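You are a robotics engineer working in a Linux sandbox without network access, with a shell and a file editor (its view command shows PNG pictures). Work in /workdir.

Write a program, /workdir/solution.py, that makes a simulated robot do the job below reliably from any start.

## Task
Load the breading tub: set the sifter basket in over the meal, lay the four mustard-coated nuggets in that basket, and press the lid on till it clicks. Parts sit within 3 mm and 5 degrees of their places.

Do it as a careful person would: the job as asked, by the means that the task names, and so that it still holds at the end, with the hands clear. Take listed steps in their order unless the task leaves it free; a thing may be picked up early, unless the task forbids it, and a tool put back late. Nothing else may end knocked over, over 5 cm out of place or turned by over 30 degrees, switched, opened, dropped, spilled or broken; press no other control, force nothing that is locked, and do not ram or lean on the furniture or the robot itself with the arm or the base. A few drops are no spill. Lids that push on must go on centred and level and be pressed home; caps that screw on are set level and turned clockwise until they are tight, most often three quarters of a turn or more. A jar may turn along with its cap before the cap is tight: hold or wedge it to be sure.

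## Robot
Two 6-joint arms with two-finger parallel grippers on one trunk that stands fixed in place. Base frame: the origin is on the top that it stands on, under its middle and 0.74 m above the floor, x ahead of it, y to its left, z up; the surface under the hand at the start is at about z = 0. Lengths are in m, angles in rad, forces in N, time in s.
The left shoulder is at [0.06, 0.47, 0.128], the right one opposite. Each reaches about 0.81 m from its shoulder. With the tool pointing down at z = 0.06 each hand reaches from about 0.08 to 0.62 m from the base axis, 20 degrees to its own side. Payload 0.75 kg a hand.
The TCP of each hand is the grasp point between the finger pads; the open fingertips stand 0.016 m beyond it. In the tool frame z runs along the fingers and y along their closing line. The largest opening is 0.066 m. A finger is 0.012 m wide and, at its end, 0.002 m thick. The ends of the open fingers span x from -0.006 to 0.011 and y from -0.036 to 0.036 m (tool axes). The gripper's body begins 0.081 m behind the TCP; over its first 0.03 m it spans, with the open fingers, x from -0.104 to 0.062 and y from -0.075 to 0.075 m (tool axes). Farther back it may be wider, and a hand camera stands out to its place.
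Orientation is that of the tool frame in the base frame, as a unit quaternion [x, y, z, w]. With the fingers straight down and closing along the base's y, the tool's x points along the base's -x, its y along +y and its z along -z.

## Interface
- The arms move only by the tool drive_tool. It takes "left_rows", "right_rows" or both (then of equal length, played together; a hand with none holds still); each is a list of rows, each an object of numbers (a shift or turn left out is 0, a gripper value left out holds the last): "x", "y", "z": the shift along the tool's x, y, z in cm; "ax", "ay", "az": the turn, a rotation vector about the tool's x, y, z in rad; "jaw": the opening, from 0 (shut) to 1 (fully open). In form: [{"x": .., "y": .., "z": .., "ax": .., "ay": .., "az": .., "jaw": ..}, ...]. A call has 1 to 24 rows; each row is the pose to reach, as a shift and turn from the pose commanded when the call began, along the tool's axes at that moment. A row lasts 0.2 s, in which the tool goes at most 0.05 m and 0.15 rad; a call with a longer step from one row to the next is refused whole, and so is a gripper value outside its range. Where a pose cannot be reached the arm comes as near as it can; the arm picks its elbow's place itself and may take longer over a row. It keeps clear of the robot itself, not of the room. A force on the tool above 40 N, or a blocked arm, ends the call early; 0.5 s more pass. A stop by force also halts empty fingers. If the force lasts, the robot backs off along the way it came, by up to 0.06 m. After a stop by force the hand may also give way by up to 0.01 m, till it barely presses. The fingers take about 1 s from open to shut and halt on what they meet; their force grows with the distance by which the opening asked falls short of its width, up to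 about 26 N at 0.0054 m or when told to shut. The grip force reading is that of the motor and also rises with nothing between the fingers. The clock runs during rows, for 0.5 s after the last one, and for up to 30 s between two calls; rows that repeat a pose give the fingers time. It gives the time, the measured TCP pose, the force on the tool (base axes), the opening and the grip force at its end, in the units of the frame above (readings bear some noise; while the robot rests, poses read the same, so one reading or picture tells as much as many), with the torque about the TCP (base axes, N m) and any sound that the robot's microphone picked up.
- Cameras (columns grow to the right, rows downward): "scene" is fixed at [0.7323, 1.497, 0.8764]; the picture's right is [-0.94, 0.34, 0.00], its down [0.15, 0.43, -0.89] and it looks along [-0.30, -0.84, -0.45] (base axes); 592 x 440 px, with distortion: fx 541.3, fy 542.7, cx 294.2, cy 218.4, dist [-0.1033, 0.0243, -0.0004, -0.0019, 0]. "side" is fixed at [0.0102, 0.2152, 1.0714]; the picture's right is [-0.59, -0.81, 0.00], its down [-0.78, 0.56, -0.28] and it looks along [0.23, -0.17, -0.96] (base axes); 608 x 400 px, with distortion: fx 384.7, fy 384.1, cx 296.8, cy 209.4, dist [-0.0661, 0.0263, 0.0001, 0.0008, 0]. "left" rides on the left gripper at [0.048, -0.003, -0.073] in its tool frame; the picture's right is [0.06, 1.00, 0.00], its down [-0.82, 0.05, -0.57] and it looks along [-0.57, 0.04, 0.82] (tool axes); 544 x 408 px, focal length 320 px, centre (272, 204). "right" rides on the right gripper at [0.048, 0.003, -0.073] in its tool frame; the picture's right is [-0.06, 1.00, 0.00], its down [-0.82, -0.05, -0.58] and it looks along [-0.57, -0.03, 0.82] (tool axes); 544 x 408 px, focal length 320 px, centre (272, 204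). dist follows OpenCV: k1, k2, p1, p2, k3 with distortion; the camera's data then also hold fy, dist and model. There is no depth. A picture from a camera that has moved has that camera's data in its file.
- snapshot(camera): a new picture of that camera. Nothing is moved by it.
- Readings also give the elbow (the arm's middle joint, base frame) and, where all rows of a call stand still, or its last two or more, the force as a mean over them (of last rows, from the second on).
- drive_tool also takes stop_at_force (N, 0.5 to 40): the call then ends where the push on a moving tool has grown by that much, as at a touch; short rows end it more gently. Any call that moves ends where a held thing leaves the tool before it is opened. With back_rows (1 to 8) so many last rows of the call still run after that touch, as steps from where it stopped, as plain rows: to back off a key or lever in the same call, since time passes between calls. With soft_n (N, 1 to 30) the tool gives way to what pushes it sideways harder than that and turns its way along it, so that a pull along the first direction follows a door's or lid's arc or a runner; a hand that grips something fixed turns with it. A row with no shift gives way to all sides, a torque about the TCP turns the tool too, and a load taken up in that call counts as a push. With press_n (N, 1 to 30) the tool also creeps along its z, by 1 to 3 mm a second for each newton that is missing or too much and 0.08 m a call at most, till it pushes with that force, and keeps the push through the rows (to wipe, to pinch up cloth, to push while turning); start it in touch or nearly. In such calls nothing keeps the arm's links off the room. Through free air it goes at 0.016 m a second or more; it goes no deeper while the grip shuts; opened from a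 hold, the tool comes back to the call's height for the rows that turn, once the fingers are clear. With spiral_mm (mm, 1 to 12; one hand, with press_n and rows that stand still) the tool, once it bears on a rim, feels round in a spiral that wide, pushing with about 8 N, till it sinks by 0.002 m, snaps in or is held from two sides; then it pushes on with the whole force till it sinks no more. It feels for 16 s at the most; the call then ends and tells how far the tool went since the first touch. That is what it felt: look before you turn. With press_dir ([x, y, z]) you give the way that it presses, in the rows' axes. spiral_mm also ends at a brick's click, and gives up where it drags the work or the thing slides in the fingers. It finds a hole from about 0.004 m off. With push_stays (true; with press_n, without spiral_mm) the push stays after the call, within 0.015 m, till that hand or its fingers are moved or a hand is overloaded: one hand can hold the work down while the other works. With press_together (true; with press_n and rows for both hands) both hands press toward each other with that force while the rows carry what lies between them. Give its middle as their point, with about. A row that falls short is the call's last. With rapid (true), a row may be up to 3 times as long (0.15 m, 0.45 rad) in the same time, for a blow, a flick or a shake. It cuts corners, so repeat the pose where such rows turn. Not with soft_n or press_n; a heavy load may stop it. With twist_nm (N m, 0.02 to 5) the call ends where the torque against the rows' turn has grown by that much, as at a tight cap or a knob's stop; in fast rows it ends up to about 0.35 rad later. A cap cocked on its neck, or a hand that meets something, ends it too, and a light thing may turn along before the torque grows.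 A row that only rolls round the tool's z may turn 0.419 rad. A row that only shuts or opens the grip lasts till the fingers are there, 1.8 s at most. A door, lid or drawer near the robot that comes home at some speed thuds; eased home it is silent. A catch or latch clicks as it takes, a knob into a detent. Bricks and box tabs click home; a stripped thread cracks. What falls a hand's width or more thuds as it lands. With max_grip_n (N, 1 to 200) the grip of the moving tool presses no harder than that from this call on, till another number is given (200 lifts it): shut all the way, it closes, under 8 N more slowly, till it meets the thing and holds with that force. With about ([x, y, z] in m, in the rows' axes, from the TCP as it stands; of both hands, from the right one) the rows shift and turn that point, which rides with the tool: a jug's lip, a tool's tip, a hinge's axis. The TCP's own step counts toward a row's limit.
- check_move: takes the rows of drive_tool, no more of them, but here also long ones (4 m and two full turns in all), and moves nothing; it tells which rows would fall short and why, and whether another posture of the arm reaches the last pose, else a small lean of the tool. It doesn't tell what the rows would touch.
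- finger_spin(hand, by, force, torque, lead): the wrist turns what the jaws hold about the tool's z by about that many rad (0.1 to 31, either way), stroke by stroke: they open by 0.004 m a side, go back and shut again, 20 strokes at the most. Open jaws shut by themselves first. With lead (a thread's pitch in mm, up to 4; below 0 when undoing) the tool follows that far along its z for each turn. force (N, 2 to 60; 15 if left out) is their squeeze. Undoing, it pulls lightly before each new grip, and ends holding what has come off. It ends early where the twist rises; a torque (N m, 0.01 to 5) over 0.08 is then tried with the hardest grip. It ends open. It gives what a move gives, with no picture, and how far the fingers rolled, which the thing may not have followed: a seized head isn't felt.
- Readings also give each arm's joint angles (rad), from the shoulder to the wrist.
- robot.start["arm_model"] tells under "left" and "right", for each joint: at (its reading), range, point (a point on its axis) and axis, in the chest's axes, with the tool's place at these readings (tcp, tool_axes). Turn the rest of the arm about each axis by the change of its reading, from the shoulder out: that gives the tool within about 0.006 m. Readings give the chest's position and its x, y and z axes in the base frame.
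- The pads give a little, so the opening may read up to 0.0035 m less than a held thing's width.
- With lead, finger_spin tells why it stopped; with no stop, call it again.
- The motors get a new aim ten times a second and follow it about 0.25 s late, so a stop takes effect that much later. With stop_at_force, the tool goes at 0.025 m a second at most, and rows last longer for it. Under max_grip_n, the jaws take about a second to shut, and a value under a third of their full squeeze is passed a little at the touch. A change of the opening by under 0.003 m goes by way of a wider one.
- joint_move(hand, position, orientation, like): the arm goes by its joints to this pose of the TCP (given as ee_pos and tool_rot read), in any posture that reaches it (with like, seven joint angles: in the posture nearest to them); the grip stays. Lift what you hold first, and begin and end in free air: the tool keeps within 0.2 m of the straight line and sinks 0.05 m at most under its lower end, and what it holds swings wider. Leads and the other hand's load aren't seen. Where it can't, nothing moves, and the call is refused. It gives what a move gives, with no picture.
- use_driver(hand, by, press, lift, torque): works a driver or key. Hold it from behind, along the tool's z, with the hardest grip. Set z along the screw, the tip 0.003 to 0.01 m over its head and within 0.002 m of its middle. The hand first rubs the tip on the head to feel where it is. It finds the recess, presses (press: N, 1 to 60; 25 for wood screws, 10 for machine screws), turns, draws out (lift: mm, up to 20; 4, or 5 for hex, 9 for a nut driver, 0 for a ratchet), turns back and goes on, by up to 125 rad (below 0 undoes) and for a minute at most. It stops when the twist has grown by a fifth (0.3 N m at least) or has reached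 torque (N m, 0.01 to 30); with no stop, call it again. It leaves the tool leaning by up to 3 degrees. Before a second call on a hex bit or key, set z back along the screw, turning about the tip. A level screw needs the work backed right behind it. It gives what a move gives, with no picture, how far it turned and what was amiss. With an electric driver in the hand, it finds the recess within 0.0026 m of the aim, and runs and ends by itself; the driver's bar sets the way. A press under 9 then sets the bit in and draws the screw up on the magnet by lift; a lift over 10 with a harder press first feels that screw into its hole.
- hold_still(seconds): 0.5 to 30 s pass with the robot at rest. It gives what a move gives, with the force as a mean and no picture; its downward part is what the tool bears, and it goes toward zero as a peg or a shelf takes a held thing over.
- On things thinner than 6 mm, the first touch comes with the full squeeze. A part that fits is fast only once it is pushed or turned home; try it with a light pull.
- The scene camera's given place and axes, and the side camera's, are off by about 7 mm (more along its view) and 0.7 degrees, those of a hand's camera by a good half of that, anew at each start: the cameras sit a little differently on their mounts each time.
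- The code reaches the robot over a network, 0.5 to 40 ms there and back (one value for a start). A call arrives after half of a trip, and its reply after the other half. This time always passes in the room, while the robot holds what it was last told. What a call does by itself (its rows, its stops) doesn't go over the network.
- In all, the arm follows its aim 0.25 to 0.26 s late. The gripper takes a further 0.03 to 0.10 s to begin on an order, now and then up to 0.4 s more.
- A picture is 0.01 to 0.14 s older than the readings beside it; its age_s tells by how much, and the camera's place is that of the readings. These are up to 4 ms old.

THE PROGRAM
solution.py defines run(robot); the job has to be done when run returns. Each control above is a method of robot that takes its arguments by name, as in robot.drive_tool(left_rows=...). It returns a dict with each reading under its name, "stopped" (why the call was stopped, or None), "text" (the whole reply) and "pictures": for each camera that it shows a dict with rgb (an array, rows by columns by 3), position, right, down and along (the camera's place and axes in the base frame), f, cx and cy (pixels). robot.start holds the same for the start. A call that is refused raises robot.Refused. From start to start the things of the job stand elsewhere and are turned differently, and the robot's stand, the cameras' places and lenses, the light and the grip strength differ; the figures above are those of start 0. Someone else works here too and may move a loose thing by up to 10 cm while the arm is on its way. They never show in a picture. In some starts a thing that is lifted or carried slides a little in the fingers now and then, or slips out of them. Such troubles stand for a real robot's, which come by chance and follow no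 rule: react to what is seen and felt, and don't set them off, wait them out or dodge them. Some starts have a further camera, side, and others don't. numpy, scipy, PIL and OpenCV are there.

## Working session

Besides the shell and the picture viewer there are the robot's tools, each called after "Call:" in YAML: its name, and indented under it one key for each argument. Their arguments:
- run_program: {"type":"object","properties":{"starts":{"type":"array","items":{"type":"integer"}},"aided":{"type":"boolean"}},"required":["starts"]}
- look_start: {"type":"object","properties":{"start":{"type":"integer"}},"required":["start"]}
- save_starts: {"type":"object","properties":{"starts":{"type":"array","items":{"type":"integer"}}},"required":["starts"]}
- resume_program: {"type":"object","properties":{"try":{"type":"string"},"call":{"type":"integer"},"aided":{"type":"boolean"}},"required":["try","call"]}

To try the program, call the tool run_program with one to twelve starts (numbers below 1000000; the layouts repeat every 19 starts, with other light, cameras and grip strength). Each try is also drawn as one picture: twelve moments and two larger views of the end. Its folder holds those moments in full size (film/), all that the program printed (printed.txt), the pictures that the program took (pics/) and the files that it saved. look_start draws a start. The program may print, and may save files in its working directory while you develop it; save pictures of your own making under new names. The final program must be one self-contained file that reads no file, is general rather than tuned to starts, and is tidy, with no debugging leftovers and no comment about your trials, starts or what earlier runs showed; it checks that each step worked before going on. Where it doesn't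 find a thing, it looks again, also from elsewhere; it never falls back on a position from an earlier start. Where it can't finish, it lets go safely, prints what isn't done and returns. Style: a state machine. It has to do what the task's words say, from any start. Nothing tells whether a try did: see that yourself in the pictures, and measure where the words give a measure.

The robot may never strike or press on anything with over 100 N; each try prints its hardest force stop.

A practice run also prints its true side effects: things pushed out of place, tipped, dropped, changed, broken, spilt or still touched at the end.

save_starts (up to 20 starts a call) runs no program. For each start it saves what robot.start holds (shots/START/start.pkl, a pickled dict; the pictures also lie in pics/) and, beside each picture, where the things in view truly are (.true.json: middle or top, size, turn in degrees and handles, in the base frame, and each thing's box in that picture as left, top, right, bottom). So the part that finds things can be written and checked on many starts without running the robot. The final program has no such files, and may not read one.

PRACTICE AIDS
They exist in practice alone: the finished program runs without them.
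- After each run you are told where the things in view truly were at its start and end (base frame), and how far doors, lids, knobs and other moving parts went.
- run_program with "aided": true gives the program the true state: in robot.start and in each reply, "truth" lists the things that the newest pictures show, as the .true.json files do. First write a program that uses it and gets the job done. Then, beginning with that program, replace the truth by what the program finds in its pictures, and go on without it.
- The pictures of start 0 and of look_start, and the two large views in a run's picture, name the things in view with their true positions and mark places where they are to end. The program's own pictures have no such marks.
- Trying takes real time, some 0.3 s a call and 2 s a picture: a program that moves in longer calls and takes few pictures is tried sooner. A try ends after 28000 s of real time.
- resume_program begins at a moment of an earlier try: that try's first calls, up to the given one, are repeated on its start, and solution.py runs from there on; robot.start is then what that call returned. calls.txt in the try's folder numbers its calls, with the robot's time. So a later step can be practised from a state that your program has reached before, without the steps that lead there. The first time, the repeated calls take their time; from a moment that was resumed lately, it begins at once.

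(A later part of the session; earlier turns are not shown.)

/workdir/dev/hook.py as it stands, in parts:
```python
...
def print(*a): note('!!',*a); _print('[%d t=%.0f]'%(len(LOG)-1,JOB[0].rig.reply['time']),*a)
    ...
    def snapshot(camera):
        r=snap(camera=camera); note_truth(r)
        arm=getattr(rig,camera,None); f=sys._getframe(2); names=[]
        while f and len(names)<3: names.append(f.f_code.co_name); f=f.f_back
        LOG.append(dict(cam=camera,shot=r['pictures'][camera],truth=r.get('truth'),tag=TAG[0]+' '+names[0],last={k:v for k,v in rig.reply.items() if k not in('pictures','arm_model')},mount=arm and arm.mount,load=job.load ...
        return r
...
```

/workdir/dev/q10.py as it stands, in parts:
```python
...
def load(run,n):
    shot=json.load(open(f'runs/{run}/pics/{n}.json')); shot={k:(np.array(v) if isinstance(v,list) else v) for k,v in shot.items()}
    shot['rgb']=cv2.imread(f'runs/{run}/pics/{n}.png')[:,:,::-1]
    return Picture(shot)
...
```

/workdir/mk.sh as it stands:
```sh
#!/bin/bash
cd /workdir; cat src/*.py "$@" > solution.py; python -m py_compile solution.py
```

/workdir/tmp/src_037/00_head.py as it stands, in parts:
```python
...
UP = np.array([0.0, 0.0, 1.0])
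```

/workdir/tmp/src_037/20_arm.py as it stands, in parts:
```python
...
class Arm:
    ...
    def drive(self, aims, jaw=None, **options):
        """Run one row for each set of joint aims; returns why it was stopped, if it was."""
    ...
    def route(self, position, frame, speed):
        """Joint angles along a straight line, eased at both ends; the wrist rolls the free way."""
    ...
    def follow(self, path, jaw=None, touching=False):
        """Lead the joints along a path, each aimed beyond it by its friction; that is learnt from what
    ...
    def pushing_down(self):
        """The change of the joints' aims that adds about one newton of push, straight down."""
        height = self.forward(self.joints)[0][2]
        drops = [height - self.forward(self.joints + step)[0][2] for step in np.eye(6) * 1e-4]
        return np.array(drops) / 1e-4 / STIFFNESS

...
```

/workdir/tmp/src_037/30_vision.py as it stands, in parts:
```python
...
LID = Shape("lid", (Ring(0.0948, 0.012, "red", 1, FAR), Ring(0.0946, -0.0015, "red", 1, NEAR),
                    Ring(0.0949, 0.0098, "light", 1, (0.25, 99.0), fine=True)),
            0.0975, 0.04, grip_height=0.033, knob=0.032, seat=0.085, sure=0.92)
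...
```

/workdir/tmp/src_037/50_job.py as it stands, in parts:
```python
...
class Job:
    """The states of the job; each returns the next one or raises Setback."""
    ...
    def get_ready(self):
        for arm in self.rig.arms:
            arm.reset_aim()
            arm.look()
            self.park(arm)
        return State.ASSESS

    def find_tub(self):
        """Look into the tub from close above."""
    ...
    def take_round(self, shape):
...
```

Call:
run_program:
  starts: [2014,2015,2016,2017,2018,2019,2020,2021,2022,2023]

```text
start 2014: the program ran to its end; ended at 490 s after 349 calls; force stops 0; side effects: none; picture: runs/037_start2014/film.png
truly, at the start (base frame, m): breading tub middle [0.305, -0.096, 0.046], turned -123.0 degrees; sifter basket middle [0.321, 0.143, 0.032], turned 89.0 degrees; mustard-coated catfish nugget middle [0.331, -0.294, 0.016], turned 100.0 degrees; mustard-coated catfish nugget middle [0.178, -0.312, 0.011], turned -85.0 degrees; mustard-coated catfish nugget middle [0.43, -0.318, 0.016], turned -147.0 degrees; mustard-coated catfish nugget middle [0.323, -0.421, 0.016], turned -59.0 degrees; breading tub lid middle [0.302, 0.38, 0.028], turned -88.0 degrees; square glass dish middle [0.355, -0.355, 0.014], turned -90.0 degrees; green drying board middle [0.355, 0.258, 0.004], turned -88.0 degrees; breading tub leaflet middle [0.602, -0.127, 0.133], turned -96.0 degrees
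truly, at the end (base frame, m): breading tub middle [0.305, -0.098, 0.046], turned -123.0 degrees; sifter basket middle [0.305, -0.099, 0.062], turned 80.0 degrees; mustard-coated catfish nugget middle [0.26, -0.103, 0.053], turned 148.0 degrees; mustard-coated catfish nugget middle [0.31, -0.144, 0.053], turned 22.0 degrees; mustard-coated catfish nugget middle [0.304, -0.057, 0.053], turned -116.0 degrees; mustard-coated catfish nugget middle [0.351, -0.093, 0.053], turned -19.0 degrees; breading tub lid middle [0.305, -0.098, 0.104], turned -129.0 degrees; square glass dish middle [0.355, -0.356, 0.014], turned -90.0 degrees; green drying board middle [0.355, 0.258, 0.004], turned -88.0 degrees; breading tub leaflet middle [0.602, -0.127, 0.133], turned -96.0 degrees
LAY_NUGGET: the right hand was stopped in row 4 (right hand): the held thing left the tool; the commanded pose is now the measured one
LAY_NUGGET: the right hand was stopped in row 5 (right hand): the held thing left the tool; the commanded pose is now the measured one

start 2015: the program ran to its end; ended at 489 s after 318 calls; force stops 0; side effects: none; picture: runs/037_start2015/film.png
truly, at the start (base frame, m): breading tub middle [0.355, 0.016, 0.046], turned -85.0 degrees; sifter basket middle [0.236, 0.258, 0.032], turned 127.0 degrees; mustard-coated catfish nugget middle [0.224, -0.234, 0.011], turned 118.0 degrees; mustard-coated catfish nugget middle [0.491, -0.277, 0.011], turned 32.0 degrees; mustard-coated catfish nugget middle [0.394, -0.196, 0.016], turned 2.0 degrees; mustard-coated catfish nugget middle [0.401, -0.121, 0.011], turned -92.0 degrees; breading tub lid middle [0.321, 0.54, 0.027], turned 15.0 degrees; square glass dish middle [0.355, -0.255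, 0.014], turned -90.0 degrees; green drying board middle [0.358, 0.366, 0.004], turned -94.0 degrees; breading tub leaflet middle [0.601, -0.009, 0.133], turned -89.0 degrees
truly, at the end (base frame, m): breading tub middle [0.355, 0.014, 0.046], turned -85.0 degrees; sifter basket middle [0.355, 0.015, 0.062], turned 122.0 degrees; mustard-coated catfish nugget middle [0.349, 0.058, 0.053], turned 73.0 degrees; mustard-coated catfish nugget middle [0.403, 0.022, 0.053], turned -84.0 degrees; mustard-coated catfish nugget middle [0.311, 0.003, 0.053], turned -114.0 degrees; mustard-coated catfish nugget middle [0.363, -0.027, 0.053], turned 49.0 degrees; breading tub lid middle [0.355, 0.014, 0.104], turned -57.0 degrees; green drying board middle [0.358, 0.366, 0.004], turned -94.0 degrees; square glass dish middle [0.355, -0.255, 0.014], turned -90.0 degrees

start 2016: the program ran to its end; ended at 440 s after 313 calls; force stops 0; side effects: none; picture: runs/037_start2016/film.png
truly, at the start (base frame, m): breading tub middle [0.314, -0.112, 0.046], turned 70.0 degrees; sifter basket middle [0.291, 0.158, 0.032], turned 10.0 degrees; mustard-coated catfish nugget middle [0.228, -0.341, 0.011], turned -5.0 degrees; mustard-coated catfish nugget middle [0.447, -0.525, 0.011], turned -154.0 degrees; mustard-coated catfish nugget middle [0.332, -0.302, 0.016], turned -61.0 degrees; mustard-coated catfish nugget middle [0.333, -0.4, 0.016], turned 176.0 degrees; breading tub lid middle [0.311, 0.404, 0.027], turned 104.0 degrees; square glass dish middle [0.355, -0.355, 0.014], turned -90.0 degrees; breading tub leaflet middle [0.617, 0.039, 0.133], turned -88.0 degrees; green drying board middle [0.373, 0.244, 0.004], turned -87.0 degrees
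truly, at the end (base frame, m): breading tub middle [0.319, -0.112, 0.046], turned 68.0 degrees; sifter basket middle [0.319, -0.113, 0.062], turned -26.0 degrees; mustard-coated catfish nugget middle [0.308, -0.067, 0.053], turned -26.0 degrees; mustard-coated catfish nugget middle [0.365, -0.1, 0.053], turned -44.0 degrees; mustard-coated catfish nugget middle [0.33, -0.151, 0.053], turned -17.0 degrees; mustard-coated catfish nugget middle [0.278, -0.124, 0.053], turned 61.0 degrees; breading tub lid middle [0.319, -0.112, 0.104], turned 32.0 degrees; square glass dish middle [0.355, -0.355, 0.014], turned -90.0 degrees; green drying board middle [0.373, 0.244, 0.004], turned -87.0 degrees
TAKE_NUGGET: the nugget isn't where it was

start 2017: the program ran to its end; ended at 469 s after 340 calls; force stops 0; side effects: none; picture: runs/037_start2017/film.png
truly, at the start (base frame, m): breading tub middle [0.386, -0.116, 0.046], turned 73.0 degrees; sifter basket middle [0.363, 0.121, 0.032], turned 164.0 degrees; mustard-coated catfish nugget middle [0.29, -0.283, 0.016], turned 58.0 degrees; mustard-coated catfish nugget middle [0.294, -0.361, 0.016], turned 0.0 degrees; mustard-coated catfish nugget middle [0.383, -0.486, 0.011], turned 7.0 degrees; mustard-coated catfish nugget middle [0.475, -0.284, 0.011], turned 172.0 degrees; breading tub lid middle [0.312, 0.417, 0.026], turned 141.0 degrees; green drying board middle [0.359, 0.241, 0.004], turned -91.0 degrees; square glass dish middle [0.355, -0.355, 0.014], turned -90.0 degrees; breading tub leaflet middle [0.615, -0.095, 0.133], turned -90.0 degrees
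truly, at the end (base frame, m): breading tub middle [0.387, -0.117, 0.046], turned 73.0 degrees; sifter basket middle [0.386, -0.117, 0.062], turned 121.0 degrees; mustard-coated catfish nugget middle [0.375, -0.071, 0.053], turned 139.0 degrees; mustard-coated catfish nugget middle [0.433, -0.111, 0.053], turned -120.0 degrees; mustard-coated catfish nugget middle [0.392, -0.164, 0.053], turned 158.0 degrees; breading tub lid middle [0.387, -0.117, 0.104], turned 68.0 degrees; square glass dish middle [0.355, -0.355, 0.014], turned -90.0 degrees; green drying board middle [0.359, 0.241, 0.004], turned -91.0 degrees; breading tub leaflet middle [0.615, -0.095, 0.133], turned -90.0 degrees
TAKE_BASKET: the fingers missed the basket's knob
LAY_NUGGET: the right hand was stopped in row 3 (right hand): the held thing left the tool; the commanded pose is now the measured one

start 2018: the program ran to its end; ended at 377 s after 278 calls; force stops 0; side effects: none; picture: runs/037_start2018/film.png
truly, at the start (base frame, m): breading tub middle [0.208, -0.096, 0.046], turned -154.0 degrees; sifter basket middle [0.317, 0.17, 0.032], turned 25.0 degrees; mustard-coated catfish nugget middle [0.346, -0.402, 0.016], turned -102.0 degrees; mustard-coated catfish nugget middle [0.49, -0.365, 0.011], turned 126.0 degrees; mustard-coated catfish nugget middle [0.458, -0.096, 0.011], turned 3.0 degrees; mustard-coated catfish nugget middle [0.221, -0.297, 0.011], turned -73.0 degrees; breading tub lid middle [0.419, 0.457, 0.027], turned 30.0 degrees; square glass dish middle [0.355, -0.355, 0.014], turned -90.0 degrees; green drying board middle [0.369, 0.283, 0.004], turned -94.0 degrees; breading tub leaflet middle [0.617, -0.083, 0.133], turned -89.0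 degrees
truly, at the end (base frame, m): breading tub middle [0.21, -0.096, 0.046], turned -155.0 degrees; sifter basket middle [0.211, -0.096, 0.062], turned -3.0 degrees; mustard-coated catfish nugget middle [0.227, -0.133, 0.053], turned -13.0 degrees; mustard-coated catfish nugget middle [0.254, -0.079, 0.053], turned -30.0 degrees; mustard-coated catfish nugget middle [0.196, -0.048, 0.053], turned -15.0 degrees; breading tub lid middle [0.21, -0.096, 0.104], turned -45.0 degrees; square glass dish middle [0.355, -0.355, 0.014], turned -90.0 degrees; green drying board middle [0.369, 0.283, 0.004], turned -94.0 degrees; breading tub leaflet middle [0.617, -0.083, 0.133], turned -89.0 degrees

start 2019: the program ran to its end; ended at 591 s after 405 calls; force stops 0; side effects: none; picture: runs/037_start2019/film.png
truly, at the start (base frame, m): breading tub middle [0.355, -0.095, 0.046], turned -90.0 degrees; sifter basket middle [0.308, 0.122, 0.032], turned 91.0 degrees; mustard-coated catfish nugget middle [0.326, -0.225, 0.011], turned 73.0 degrees; mustard-coated catfish nugget middle [0.502, -0.506, 0.011], turned -167.0 degrees; mustard-coated catfish nugget middle [0.291, -0.319, 0.016], turned 41.0 degrees; mustard-coated catfish nugget middle [0.311, -0.501, 0.011], turned -160.0 degrees; breading tub lid middle [0.281, 0.382, 0.027], turned 54.0 degrees; square glass dish middle [0.355, -0.355, 0.014], turned -90.0 degrees; green drying board middle [0.351, 0.247, 0.004], turned -87.0 degrees; breading tub leaflet middle [0.599, -0.118, 0.133], turned -90.0 degrees
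truly, at the end (base frame, m): breading tub middle [0.356, -0.092, 0.046], turned -92.0 degrees; sifter basket middle [0.355, -0.093, 0.062], turned 68.0 degrees; mustard-coated catfish nugget middle [0.316, -0.09, 0.053], turned 159.0 degrees; mustard-coated catfish nugget middle [0.401, -0.09, 0.053], turned -50.0 degrees; mustard-coated catfish nugget middle [0.354, -0.139, 0.053], turned 141.0 degrees; mustard-coated catfish nugget middle [0.357, -0.048, 0.053], turned 9.0 degrees; breading tub lid middle [0.356, -0.092, 0.104], turned -5.0 degrees; square glass dish middle [0.355, -0.355, 0.014], turned -90.0 degrees; green drying board middle [0.351, 0.247, 0.004], turned -87.0 degrees; breading tub leaflet middle [0.599, -0.118, 0.133], turned -90.0 degrees
SET_BASKET: the watching hand doesn't see the tub where it was
TAKE_NUGGET: the nugget isn't where it was
LAY_NUGGET: the right hand was stopped in row 7 (right hand): the held thing left the tool; the commanded pose is now the measured one
LAY_NUGGET: the right hand was stopped in row 5 (right hand): the held thing left the tool; the commanded pose is now the measured one
LAY_NUGGET: the right hand was stopped in row 5 (right hand): the held thing left the tool; the commanded pose is now the measured one

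start 2020: the program ran to its end; ended at 528 s after 379 calls; force stops 0; side effects: none; picture: runs/037_start2020/film.png
truly, at the start (base frame, m): breading tub middle [0.309, -0.083, 0.046], turned 3.0 degrees; sifter basket middle [0.246, 0.191, 0.032], turned -173.0 degrees; mustard-coated catfish nugget middle [0.153, 0.033, 0.011], turned -15.0 degrees; mustard-coated catfish nugget middle [0.236, -0.29, 0.016], turned 50.0 degrees; mustard-coated catfish nugget middle [0.309, -0.261, 0.016], turned 16.0 degrees; mustard-coated catfish nugget middle [0.178, -0.388, 0.011], turned 17.0 degrees; breading tub lid middle [0.285, 0.46, 0.028], turned 61.0 degrees; square glass dish middle [0.305, -0.305, 0.014], turned -90.0 degrees; breading tub leaflet middle [0.552, 0.058, 0.133], turned -90.0 degrees; green drying board middle [0.305, 0.327, 0.004], turned -89.0 degrees
truly, at the end (base frame, m): breading tub middle [0.307, -0.08, 0.046], turned 3.0 degrees; sifter basket middle [0.307, -0.079, 0.062], turned -179.0 degrees; mustard-coated catfish nugget middle [0.312, -0.131, 0.053], turned 140.0 degrees; mustard-coated catfish nugget middle [0.263, -0.084, 0.053], turned 132.0 degrees; mustard-coated catfish nugget middle [0.305, -0.034, 0.053], turned -30.0 degrees; mustard-coated catfish nugget middle [0.354, -0.076, 0.053], turned -49.0 degrees; breading tub lid middle [0.307, -0.08, 0.104], turned 2.0 degrees; green drying board middle [0.305, 0.327, 0.004], turned -89.0 degrees; square glass dish middle [0.304, -0.298, 0.014], turned -93.0 degrees; breading tub leaflet middle [0.552, 0.058, 0.133], turned -90.0 degrees
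TAKE_NUGGET: the nugget isn't where it was
TAKE_NUGGET: the fingers missed the nugget

start 2021: the program ran to its end; ended at 496 s after 351 calls; force stops 1, the hardest at 41 N; side effects: none; picture: runs/037_start2021/film.png
truly, at the start (base frame, m): breading tub middle [0.351, 0.019, 0.046], turned -80.0 degrees; sifter basket middle [0.336, 0.231, 0.032], turned 177.0 degrees; mustard-coated catfish nugget middle [0.348, -0.208, 0.016], turned 32.0 degrees; mustard-coated catfish nugget middle [0.15, -0.121, 0.011], turned 46.0 degrees; mustard-coated catfish nugget middle [0.236, -0.319, 0.011], turned -175.0 degrees; mustard-coated catfish nugget middle [0.49, -0.232, 0.011], turned -180.0 degrees; breading tub lid middle [0.315, 0.483, 0.028], turned -111.0 degrees; square glass dish middle [0.355, -0.255, 0.014], turned -90.0 degrees; breading tub leaflet middle [0.601, 0.097, 0.133], turned -97.0 degrees; green drying board middle [0.342, 0.359, 0.004], turned -92.0 degrees
truly, at the end (base frame, m): breading tub middle [0.351, 0.019, 0.046], turned -80.0 degrees; sifter basket middle [0.353, 0.019, 0.062], turned 163.0 degrees; mustard-coated catfish nugget middle [0.365, -0.015, 0.053], turned -19.0 degrees; mustard-coated catfish nugget middle [0.341, 0.064, 0.053], turned 3.0 degrees; mustard-coated catfish nugget middle [0.398, 0.034, 0.053], turned -92.0 degrees; mustard-coated catfish nugget middle [0.309, 0.007, 0.053], turned 153.0 degrees; breading tub lid middle [0.354, 0.019, 0.104], turned -171.0 degrees; green drying board middle [0.342, 0.359, 0.004], turned -92.0 degrees; square glass dish middle [0.355, -0.255, 0.014], turned -90.0 degrees; breading tub leaflet middle [0.601, 0.097, 0.133], turned -97.0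 degrees
PRESS_LID: the lid didn't click

start 2022: the program ran to its end; ended at 368 s after 265 calls; force stops 0; side effects: none; picture: runs/037_start2022/film.png
truly, at the start (base frame, m): breading tub middle [0.275, -0.061, 0.046], turned -8.0 degrees; sifter basket middle [0.232, 0.19, 0.032], turned -17.0 degrees; mustard-coated catfish nugget middle [0.12, -0.236, 0.011], turned 75.0 degrees; mustard-coated catfish nugget middle [0.359, -0.248, 0.016], turned -92.0 degrees; mustard-coated catfish nugget middle [0.442, -0.329, 0.011], turned 14.0 degrees; mustard-coated catfish nugget middle [0.334, -0.471, 0.011], turned -72.0 degrees; breading tub lid middle [0.33, 0.469, 0.028], turned -170.0 degrees; square glass dish middle [0.305, -0.305, 0.014], turned -90.0 degrees; breading tub leaflet middle [0.558, -0.047, 0.133], turned -89.0 degrees; green drying board middle [0.319, 0.318, 0.004], turned -85.0 degrees
truly, at the end (base frame, m): breading tub middle [0.276, -0.06, 0.046], turned -8.0 degrees; sifter basket middle [0.276, -0.06, 0.062], turned -31.0 degrees; mustard-coated catfish nugget middle [0.234, -0.073, 0.053], turned -46.0 degrees; mustard-coated catfish nugget middle [0.289, -0.099, 0.053], turned -14.0 degrees; mustard-coated catfish nugget middle [0.263, -0.014, 0.053], turned -16.0 degrees; mustard-coated catfish nugget middle [0.319, -0.047, 0.053], turned -33.0 degrees; breading tub lid middle [0.276, -0.06, 0.104], turned 119.0 degrees; green drying board middle [0.319, 0.318, 0.004], turned -85.0 degrees; square glass dish middle [0.305, -0.305, 0.014], turned -90.0 degrees; breading tub leaflet middle [0.558, -0.047, 0.133], turned -89.0 degrees

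start 2023: the program ran to its end; ended at 484 s after 345 calls; force stops 0; side effects: none; picture: runs/037_start2023/film.png
truly, at the start (base frame, m): breading tub middle [0.299, -0.031, 0.046], turned -177.0 degrees; sifter basket middle [0.258, 0.168, 0.032], turned -95.0 degrees; mustard-coated catfish nugget middle [0.495, -0.28, 0.011], turned 36.0 degrees; mustard-coated catfish nugget middle [0.365, -0.38, 0.016], turned 94.0 degrees; mustard-coated catfish nugget middle [0.26, -0.178, 0.011], turned -61.0 degrees; mustard-coated catfish nugget middle [0.202, -0.309, 0.011], turned 165.0 degrees; breading tub lid middle [0.318, 0.442, 0.028], turned -48.0 degrees; green drying board middle [0.355, 0.29, 0.004], turned -90.0 degrees; square glass dish middle [0.355, -0.305, 0.014], turned -90.0 degrees; breading tub leaflet middle [0.602, 0.017, 0.133], turned -90.0 degrees
truly, at the end (base frame, m): breading tub middle [0.299, -0.032, 0.046], turned -177.0 degrees; sifter basket middle [0.299, -0.033, 0.062], turned -102.0 degrees; mustard-coated catfish nugget middle [0.346, -0.022, 0.053], turned -56.0 degrees; mustard-coated catfish nugget middle [0.307, -0.075, 0.053], turned 153.0 degrees; mustard-coated catfish nugget middle [0.291, 0.012, 0.053], turned -30.0 degrees; mustard-coated catfish nugget middle [0.259, -0.044, 0.053], turned -120.0 degrees; breading tub lid middle [0.299, -0.032, 0.104], turned -105.0 degrees; square glass dish middle [0.355, -0.305, 0.014], turned -90.0 degrees; green drying board middle [0.355, 0.29, 0.004], turned -90.0 degrees
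TAKE_NUGGET: the nugget isn't where it was
```

```bash
cd /workdir; tail -62 runs/037_start2021/calls.txt | tr '\n' ';'; echo; for s in 2017 2018 2021; do ls runs/037_start$s/pics | grep png | tail -26 | tr '\n' ' '; echo; done
```

```text
290 418.8 s drive_tool;291 418.8 s snapshot;292 421.3 s drive_tool;293 421.3 s snapshot;294 423.1 s drive_tool;295 423.1 s snapshot;296 424.6 s drive_tool;297 425.8 s drive_tool;298 427.1 s drive_tool;299 428.5 s drive_tool;300 429.8 s drive_tool;301 431.5 s drive_tool;302 433.1 s drive_tool;303 434.8 s drive_tool;304 436.5 s drive_tool;305 439.1 s drive_tool;306 440.2 s drive_tool;307 440.2 s snapshot;308 443.5 s drive_tool;309 445.0 s drive_tool;310 445.1 s snapshot;311 448.3 s drive_tool;312 448.3 s snapshot;313 449.6 s drive_tool;314 449.6 s snapshot;315 450.8 s drive_tool;316 450.9 s snapshot;317 452.1 s drive_tool;318 452.1 s snapshot;319 453.4 s drive_tool;320 453.4 s snapshot;321 454.7 s drive_tool;322 454.7 s snapshot;323 455.9 s drive_tool;324 455.9 s snapshot;325 457.5 s drive_tool;326 457.5 s snapshot;327 458.8 s drive_tool;328 459.9 s drive_tool;329 461.0 s drive_tool;330 462.2 s drive_tool;331 463.3 s drive_tool;332 464.4 s drive_tool;333 465.6 s drive_tool;334 466.7 s drive_tool;335 467.8 s drive_tool;336 468.9 s drive_tool;337 470.4 s hold_still;338 471.7 s drive_tool;339 473.3 s drive_tool;340 474.4 s drive_tool;341 475.9 s drive_tool;342 476.7 s joint_move;343 477.8 s drive_tool;344 478.5 s joint_move;345 479.7 s drive_tool;346 482.2 s drive_tool;347 483.3 s drive_tool;348 484.7 s drive_tool;349 484.7 s snapshot;350 494.9 s drive_tool;351 496.3 s drive_tool;
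245_right.png 249_right.png 252_right.png 267_right.png 269_right.png 271_right.png 277_right.png 279_right.png 295_right.png 297_right.png 302_right.png 304_right.png 313_right.png 316_right.png 318_right.png 331_right.png 336_left.png 339_left.png 341_left.png 355_right.png 358_right.png 360_right.png 362_right.png 364_right.png 366_right.png 380_right.png 
194_right.png 197_right.png 199_right.png 214_right.png 217_right.png 220_right.png 225_right.png 227_right.png 239_right.png 241_right.png 243_right.png 257_right.png 262_left.png 264_left.png 266_left.png 279_right.png 282_right.png 284_right.png 286_right.png 288_right.png 291_right.png 293_right.png 295_right.png 297_right.png 299_right.png 314_right.png 
264_right.png 266_right.png 270_right.png 272_right.png 288_right.png 290_right.png 294_right.png 296_right.png 306_right.png 309_right.png 311_right.png 330_left.png 333_left.png 335_left.png 337_left.png 350_right.png 353_right.png 355_right.png 357_right.png 359_right.png 361_right.png 363_right.png 366_right.png 368_right.png 370_right.png 394_left.png 
```

View /workdir/runs/037_start2021/film.png

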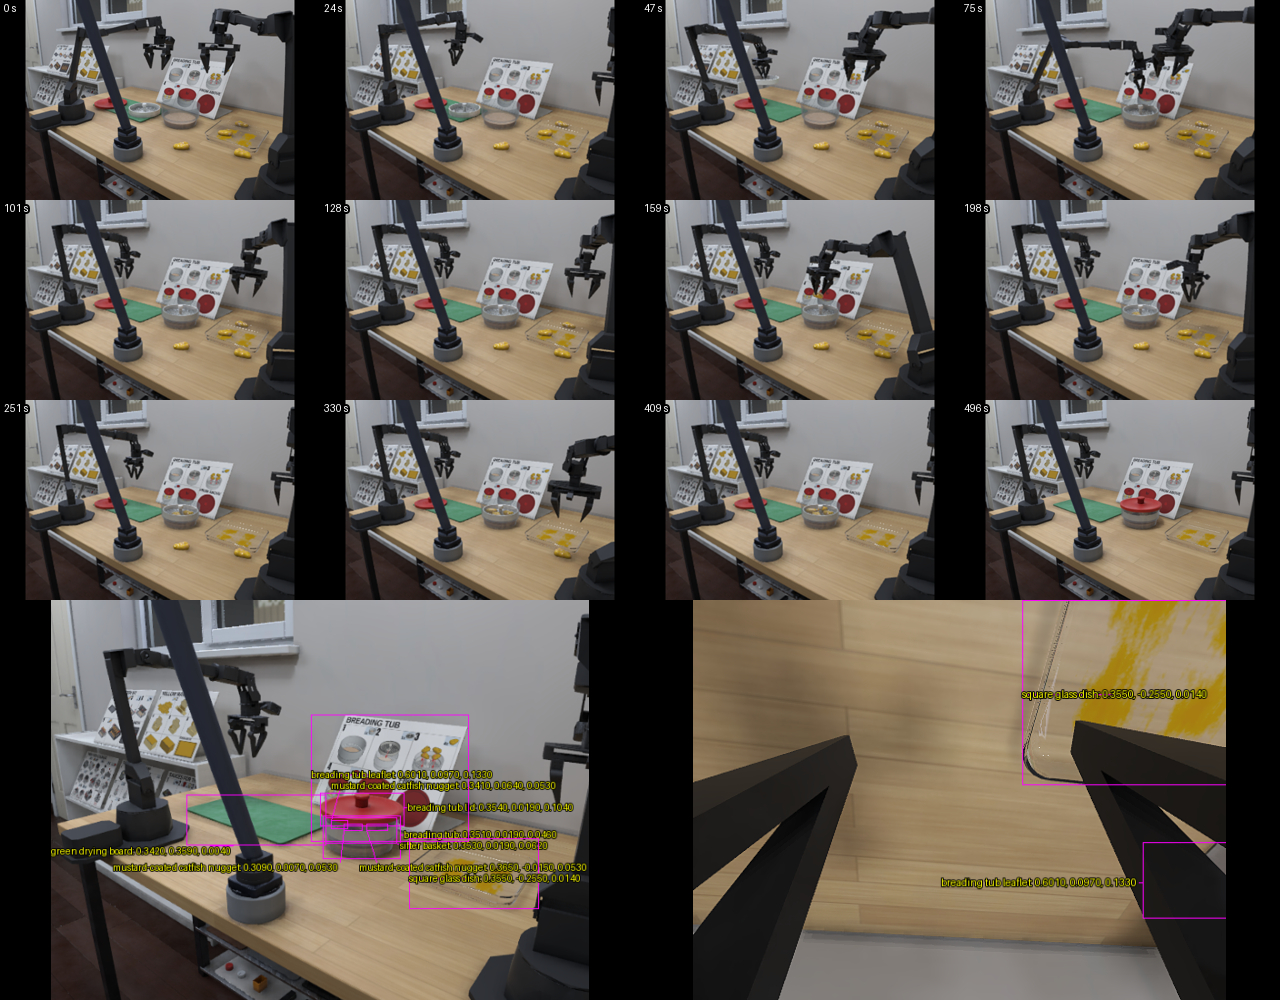

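```bash
cd /workdir; cp solution.py tmp/solution_037.py; cat > solution.py <<'E'
def show(robot, label, r):
    print(label, "heard", r.get("heard"), "stopped", r.get("stopped"), r["left_ee_pos"], r["left_wrist_force"], r["left_width"])
    s = robot.snapshot(camera="right")
    print("   ", s.get("heard"), [(t["name"][-6:], t["centre"], t["tilt"], t["foot_top_z"]) for t in s.get("truth") or [] if "tub" in t["name"] and "leaf" not in t["name"] or "basket" in t["name"]])

def run(robot):
    print(robot.start["text"][-500:])
    show(robot, "start", robot.start)
    show(robot, "hold", robot.hold_still(seconds=1.0))
    show(robot, "open", robot.drive_tool(left_rows=[{"jaw": 0.72}] * 3))
    show(robot, "hold", robot.hold_still(seconds=1.0))
E
```

```text
(no output)
```

Call:
resume_program:
  try: "037_start2021"
  call: 336
  aided: true

```text
start 2021: the program ran to its end; ended at 471 s after 7 calls; force stops 1, the hardest at 40 N; side effects: breader lid is still touched; picture: runs/038_start2021/film.png
truly, at the start (base frame, m): breading tub middle [0.351, 0.019, 0.046], turned -80.0 degrees; sifter basket middle [0.336, 0.231, 0.032], turned 177.0 degrees; mustard-coated catfish nugget middle [0.348, -0.208, 0.016], turned 32.0 degrees; mustard-coated catfish nugget middle [0.15, -0.121, 0.011], turned 46.0 degrees; mustard-coated catfish nugget middle [0.236, -0.319, 0.011], turned -175.0 degrees; mustard-coated catfish nugget middle [0.49, -0.232, 0.011], turned -180.0 degrees; breading tub lid middle [0.315, 0.483, 0.028], turned -111.0 degrees; square glass dish middle [0.355, -0.255, 0.014], turned -90.0 degrees; breading tub leaflet middle [0.601, 0.097, 0.133], turned -97.0 degrees; green drying board middle [0.342, 0.359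, 0.004], turned -92.0 degrees
truly, at the end (base frame, m): breading tub middle [0.351, 0.019, 0.046], turned -80.0 degrees; sifter basket middle [0.352, 0.019, 0.062], turned 162.0 degrees; mustard-coated catfish nugget middle [0.366, -0.015, 0.053], turned -20.0 degrees; mustard-coated catfish nugget middle [0.34, 0.064, 0.053], turned 4.0 degrees; mustard-coated catfish nugget middle [0.398, 0.035, 0.053], turned -92.0 degrees; mustard-coated catfish nugget middle [0.31, 0.009, 0.053], turned 153.0 degrees; breading tub lid middle [0.354, 0.019, 0.104], turned -171.0 degrees; breading tub leaflet middle [0.601, 0.097, 0.133], turned -97.0 degrees; square glass dish middle [0.355, -0.255, 0.014], turned -90.0 degrees; green drying board middle [0.342, 0.359, 0.004], turned -92.0 degrees
59
right_gripper_force: 0.0
right_joint angles: [1.033, -0.199, 0.0, 1.724, -0.005, 1.19, 0.007]
right_elbow: [0.0594, -0.4721, 0.4364]
left joints allow a turn about the tool's z of: [2.967, -2.967]
chest position: [0.0001, 0.0001, 0.128]
chest axes: [[1.0, 0.0, 0.0], [0.0, 1.0, 0.0], [0.0, 0.0, 1.0]]
stops so far: 1, the hardest at 40 N
stopped in row 3 (left hand): the force on the tool passed its limit at 40 N (the readings are from after the stop); the commanded pose is now the measured one
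start heard None stopped stopped in row 3 (left hand): the force on the tool passed its limit at 40 N (the readings are from after the stop); the commanded pose is now the measured one [0.3515, 0.0168, 0.1138] [-1.6, 2.1, -0.9] 0.0309
    None [('ng tub', [0.351, 0.019, 0.046], 0, [0.0, 0.092]), ('basket', [0.352, 0.019, 0.062], 0, [0.038, 0.086]), ('ub lid', [0.354, 0.019, 0.104], 0, [0.084, 0.124])]
hold heard None stopped None [0.3515, 0.0168, 0.1138] [-1.4, 2.3, -1.2] 0.0309
    None [('ng tub', [0.351, 0.019, 0.046], 0, [0.0, 0.092]), ('basket', [0.352, 0.019, 0.062], 0, [0.038, 0.086]), ('ub lid', [0.354, 0.019, 0.104], 0, [0.084, 0.124])]
open heard None stopped None [0.3459, 0.013, 0.1142] [-2.0, -0.3, 1.2] 0.0469
    None [('ng tub', [0.351, 0.019, 0.046], 0, [0.0, 0.092]), ('basket', [0.352, 0.019, 0.062], 0, [0.038, 0.086]), ('ub lid', [0.354, 0.019, 0.104], 0, [0.084, 0.124])]
hold heard None stopped None [0.3464, 0.0133, 0.1142] [-1.3, -0.5, 0.9] 0.0469
    None [('ng tub', [0.351, 0.019, 0.046], 0, [0.0, 0.092]), ('basket', [0.352, 0.019, 0.062], 0, [0.038, 0.086]), ('ub lid', [0.354, 0.019, 0.104], 0, [0.084, 0.124])]
```

```bash
cd /workdir; cat runs/037_start2021/printed.txt; cat > solution.py <<'E'
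def run(robot):
    r = robot.start
    print("heard", r.get("heard"), "| stopped", r.get("stopped"), r["left_ee_pos"], r["left_wrist_force"], r["left_width"])
    print([line for line in r["text"].splitlines() if "hear" in line or "snap" in line or "click" in line])
E
```

```text
PRESS_LID: the lid didn't click
```

Call:
resume_program:
  try: "037_start2021"
  call: 338

```text
start 2021: the program ran to its end; ended at 470 s after 0 calls; force stops 1, the hardest at 40 N; side effects: none; picture: runs/039_start2021/film.png
truly, at the start (base frame, m): breading tub middle [0.351, 0.019, 0.046], turned -80.0 degrees; sifter basket middle [0.336, 0.231, 0.032], turned 177.0 degrees; mustard-coated catfish nugget middle [0.348, -0.208, 0.016], turned 32.0 degrees; mustard-coated catfish nugget middle [0.15, -0.121, 0.011], turned 46.0 degrees; mustard-coated catfish nugget middle [0.236, -0.319, 0.011], turned -175.0 degrees; mustard-coated catfish nugget middle [0.49, -0.232, 0.011], turned -180.0 degrees; breading tub lid middle [0.315, 0.483, 0.028], turned -111.0 degrees; square glass dish middle [0.355, -0.255, 0.014], turned -90.0 degrees; breading tub leaflet middle [0.601, 0.097, 0.133], turned -97.0 degrees; green drying board middle [0.342, 0.359, 0.004], turned -92.0 degrees
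truly, at the end (base frame, m): breading tub middle [0.351, 0.019, 0.046], turned -80.0 degrees; sifter basket middle [0.352, 0.019, 0.062], turned 162.0 degrees; mustard-coated catfish nugget middle [0.366, -0.015, 0.053], turned -20.0 degrees; mustard-coated catfish nugget middle [0.34, 0.064, 0.053], turned 4.0 degrees; mustard-coated catfish nugget middle [0.31, 0.009, 0.053], turned 153.0 degrees; breading tub lid middle [0.354, 0.019, 0.104], turned -171.0 degrees; breading tub leaflet middle [0.601, 0.097, 0.133], turned -97.0 degrees; square glass dish middle [0.355, -0.255, 0.014], turned -90.0 degrees; green drying board middle [0.342, 0.359, 0.004], turned -92.0 degrees
heard None | stopped None [0.346, 0.013, 0.1143] [-1.4, -0.3, 0.8] 0.0472
[]
```

```bash
cd /workdir; grep -h "heard" runs/0[123]*/trace.txt | sed 's/^ *\[[0-9]*\] //; s/stopped.*//' | sort | uniq -c
```

```text
     32 heard None 
     66 heard snap 
      3 heard thud 
```

Call:
resume_program:
  try: "037_start2021"
  call: 339

```text
start 2021: the program ran to its end; ended at 471 s after 0 calls; force stops 1, the hardest at 40 N; side effects: none; picture: runs/040_start2021/film.png
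truly, at the start (base frame, m): breading tub middle [0.351, 0.019, 0.046], turned -80.0 degrees; sifter basket middle [0.336, 0.231, 0.032], turned 177.0 degrees; mustard-coated catfish nugget middle [0.348, -0.208, 0.016], turned 32.0 degrees; mustard-coated catfish nugget middle [0.15, -0.121, 0.011], turned 46.0 degrees; mustard-coated catfish nugget middle [0.236, -0.319, 0.011], turned -175.0 degrees; mustard-coated catfish nugget middle [0.49, -0.232, 0.011], turned -180.0 degrees; breading tub lid middle [0.315, 0.483, 0.028], turned -111.0 degrees; square glass dish middle [0.355, -0.255, 0.014], turned -90.0 degrees; breading tub leaflet middle [0.601, 0.097, 0.133], turned -97.0 degrees; green drying board middle [0.342, 0.359, 0.004], turned -92.0 degrees
truly, at the end (base frame, m): breading tub middle [0.351, 0.019, 0.046], turned -80.0 degrees; sifter basket middle [0.352, 0.019, 0.062], turned 162.0 degrees; mustard-coated catfish nugget middle [0.366, -0.015, 0.053], turned -20.0 degrees; mustard-coated catfish nugget middle [0.34, 0.064, 0.053], turned 4.0 degrees; mustard-coated catfish nugget middle [0.31, 0.009, 0.053], turned 153.0 degrees; breading tub lid middle [0.354, 0.019, 0.104], turned -171.0 degrees; breading tub leaflet middle [0.601, 0.097, 0.133], turned -97.0 degrees; square glass dish middle [0.355, -0.255, 0.014], turned -90.0 degrees; green drying board middle [0.342, 0.359, 0.004], turned -92.0 degrees
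heard snap | stopped None [0.3497, 0.0146, 0.1567] [0.1, -0.8, -3.1] 0.0469
['heard: snap']
```

Call:
resume_program:
  try: "037_start2021"
  call: 337

```text
start 2021: the program ran to its end; ended at 468 s after 0 calls; force stops 1, the hardest at 40 N; side effects: breader lid is still touched; picture: runs/041_start2021/film.png
truly, at the start (base frame, m): breading tub middle [0.351, 0.019, 0.046], turned -80.0 degrees; sifter basket middle [0.336, 0.231, 0.032], turned 177.0 degrees; mustard-coated catfish nugget middle [0.348, -0.208, 0.016], turned 32.0 degrees; mustard-coated catfish nugget middle [0.15, -0.121, 0.011], turned 46.0 degrees; mustard-coated catfish nugget middle [0.236, -0.319, 0.011], turned -175.0 degrees; mustard-coated catfish nugget middle [0.49, -0.232, 0.011], turned -180.0 degrees; breading tub lid middle [0.315, 0.483, 0.028], turned -111.0 degrees; square glass dish middle [0.355, -0.255, 0.014], turned -90.0 degrees; breading tub leaflet middle [0.601, 0.097, 0.133], turned -97.0 degrees; green drying board middle [0.342, 0.359, 0.004], turned -92.0 degrees
truly, at the end (base frame, m): breading tub middle [0.351, 0.019, 0.046], turned -80.0 degrees; sifter basket middle [0.352, 0.019, 0.062], turned 162.0 degrees; mustard-coated catfish nugget middle [0.366, -0.015, 0.053], turned -20.0 degrees; mustard-coated catfish nugget middle [0.34, 0.064, 0.053], turned 4.0 degrees; mustard-coated catfish nugget middle [0.31, 0.009, 0.053], turned 153.0 degrees; breading tub lid middle [0.354, 0.019, 0.104], turned -171.0 degrees; breading tub leaflet middle [0.601, 0.097, 0.133], turned -97.0 degrees; square glass dish middle [0.355, -0.255, 0.014], turned -90.0 degrees; green drying board middle [0.342, 0.359, 0.004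], turned -92.0 degrees
heard None | stopped None [0.3515, 0.0168, 0.1138] [-1.4, 2.0, -1.0] 0.0313
[]
```

```bash
cd /workdir; python3 - <<'E'
import cv2, numpy as np
def sheet(names,out):
    ims=[]
    for d,n in names:
        im=cv2.imread(f'runs/037_start{d}/pics/{n}.png'); cv2.putText(im,f'{d} {n}',(5,400),0,0.7,(0,255,255),2); ims.append(im)
    while len(ims)%3: ims.append(np.zeros_like(ims[0]))
    cv2.imwrite(out,np.vstack([np.hstack(ims[i:i+3]) for i in range(0,len(ims),3)]))
sheet([(2017,'331_right'),(2018,'257_right'),(2021,'330_left'),(2021,'368_right'),(2021,'370_right'),(2021,'394_left')],'tmp/a.png')
E
sed -n 268,290p runs/037_start2021/calls.txt | tr '\n' ';'
```

```text
268 383.2 s drive_tool;269 383.2 s snapshot;270 385.9 s drive_tool;271 385.9 s snapshot;272 388.1 s drive_tool;273 389.4 s drive_tool;274 390.8 s drive_tool;275 392.1 s drive_tool;276 393.4 s drive_tool;277 394.8 s drive_tool;278 396.1 s drive_tool;279 397.6 s drive_tool;280 399.0 s drive_tool;281 400.5 s drive_tool;282 403.1 s drive_tool;283 405.6 s drive_tool;284 408.1 s drive_tool;285 409.1 s drive_tool;286 411.6 s drive_tool;287 413.1 s drive_tool;288 413.1 s snapshot;289 417.5 s drive_tool;290 418.8 s drive_tool;
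```

View /workdir/tmp/a.png

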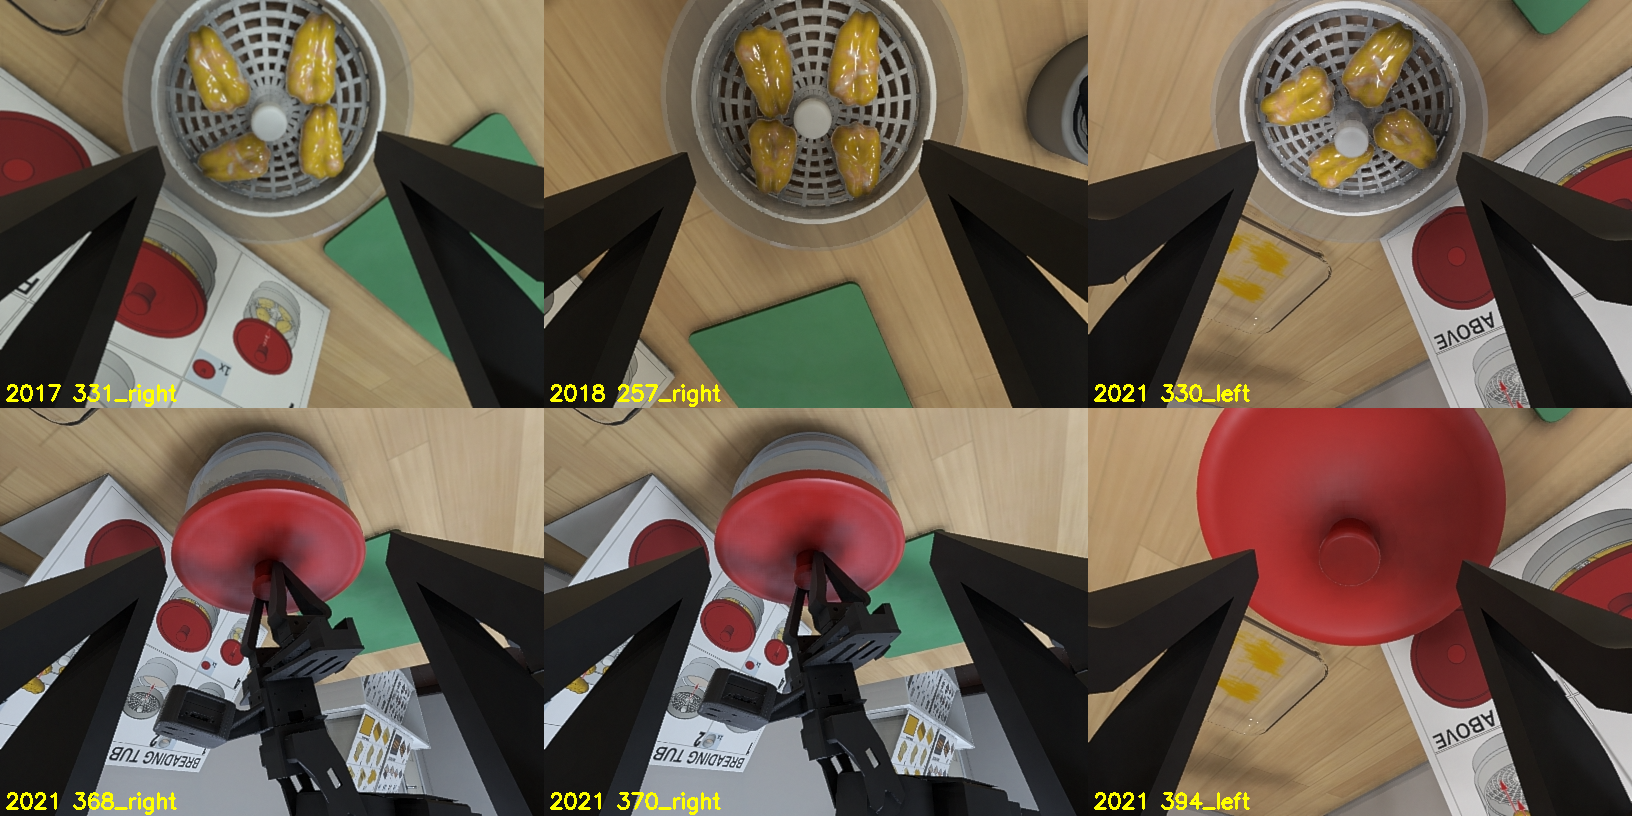

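```bash
cd /workdir; cat > dev/pull.py <<'E'

def truth(robot, label):
    s = robot.snapshot(camera="scene")
    print(label, [(t["name"][-6:], t["centre"], t["tilt"]) for t in s.get("truth") or [] if "tub" in t["name"] and "leaf" not in t["name"] or "basket" in t["name"]])

def run(robot):
    job = Job(robot)
    job.get_ready(); job.find_tub(); job.inside.remove(LID); truth(robot, "before")
    job.take_round(LID); arm = job.load.arm; truth(robot, "gripped"); print(arm.name, arm.push, job.rig.reply.get("heard"))
    p = arm.position
    for dz in (0.004, 0.009, 0.015, 0.004, 0.0):
        arm.follow(arm.route(p + dz * UP, arm.frame, 0.03), touching=True)
        print(dz, arm.position - p, arm.push, job.rig.reply.get("heard")); truth(robot, "   ")
    resting, newton = arm.aim, arm.pushing_down()
    for push in (6, 12, 18, 24, 30):
        arm.drive([arm.aim + newton * 1.5, resting + newton * push, resting + newton * push]); print(push, arm.position - p, arm.push, job.rig.reply.get("heard"))
    truth(robot, "pressed")
E
./mk.sh dev/pull.py
```

```text
(no output)
```

Call:
resume_program:
  try: "037_start2021"
  call: 351
  aided: true

```text
start 2021: the program ran to its end; ended at 550 s after 42 calls; force stops 1, the hardest at 40 N; side effects: breader lid is still touched; picture: runs/042_start2021/film.png
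truly, at the start (base frame, m): breading tub middle [0.351, 0.019, 0.046], turned -80.0 degrees; sifter basket middle [0.336, 0.231, 0.032], turned 177.0 degrees; mustard-coated catfish nugget middle [0.348, -0.208, 0.016], turned 32.0 degrees; mustard-coated catfish nugget middle [0.15, -0.121, 0.011], turned 46.0 degrees; mustard-coated catfish nugget middle [0.236, -0.319, 0.011], turned -175.0 degrees; mustard-coated catfish nugget middle [0.49, -0.232, 0.011], turned -180.0 degrees; breading tub lid middle [0.315, 0.483, 0.028], turned -111.0 degrees; square glass dish middle [0.355, -0.255, 0.014], turned -90.0 degrees; breading tub leaflet middle [0.601, 0.097, 0.133], turned -97.0 degrees; green drying board middle [0.342, 0.359, 0.004], turned -92.0 degrees
truly, at the end (base frame, m): breading tub middle [0.351, 0.018, 0.046], turned -80.0 degrees; sifter basket middle [0.352, 0.018, 0.062], turned 163.0 degrees; mustard-coated catfish nugget middle [0.366, -0.016, 0.052], turned -20.0 degrees; mustard-coated catfish nugget middle [0.34, 0.064, 0.052], turned 5.0 degrees; mustard-coated catfish nugget middle [0.31, 0.008, 0.052], turned 153.0 degrees; breading tub lid middle [0.354, 0.018, 0.104], turned -171.0 degrees; square glass dish middle [0.355, -0.255, 0.014], turned -90.0 degrees; breading tub leaflet middle [0.601, 0.097, 0.133], turned -97.0 degrees; green drying board middle [0.342, 0.359, 0.004], turned -92.0 degrees
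before [('ng tub', [0.351, 0.019, 0.046], 0), ('basket', [0.352, 0.019, 0.062], 0), ('ub lid', [0.354, 0.019, 0.104], 0)]
gripped [('ng tub', [0.352, 0.019, 0.046], 0), ('basket', [0.353, 0.019, 0.062], 0), ('ub lid', [0.355, 0.019, 0.104], 0)]
left 3.8 None
0.004 [-0.0002  0.0006  0.0001] -7.0 None
    [('ng tub', [0.352, 0.019, 0.046], 0), ('basket', [0.353, 0.019, 0.062], 0), ('ub lid', [0.355, 0.02, 0.104], 0)]
0.009 [-0.0012  0.0018  0.0059] -9.0 None
    [('ng tub', [0.351, 0.021, 0.052], 0), ('basket', [0.352, 0.021, 0.068], 0), ('ub lid', [0.354, 0.021, 0.11], 0)]
0.015 [-0.0009  0.0006  0.0055] -8.6 None
    [('ng tub', [0.35, 0.021, 0.052], 1), ('basket', [0.351, 0.02, 0.068], 1), ('ub lid', [0.354, 0.02, 0.11], 1)]
0.004 [-0.0004 -0.0007  0.0026] -7.6 None
    [('ng tub', [0.35, 0.02, 0.049], 2), ('basket', [0.352, 0.019, 0.065], 2), ('ub lid', [0.354, 0.019, 0.107], 2)]
0.0 [-0.0011 -0.001  -0.0002] 6.1 None
    [('ng tub', [0.351, 0.018, 0.046], 0), ('basket', [0.352, 0.018, 0.062], 0), ('ub lid', [0.354, 0.018, 0.104], 0)]
6 [-0.0011 -0.001  -0.0002] 6.8 None
12 [-0.0011 -0.001  -0.0003] 15.4 None
18 [-0.0011 -0.001  -0.0004] 22.8 None
24 [-0.0011 -0.001  -0.0006] 35.3 None
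30 [-0.001  -0.0011 -0.001 ] 38.7 None
pressed [('ng tub', [0.351, 0.018, 0.046], 0), ('basket', [0.352, 0.018, 0.062], 0), ('ub lid', [0.354, 0.018, 0.104], 0)]
```

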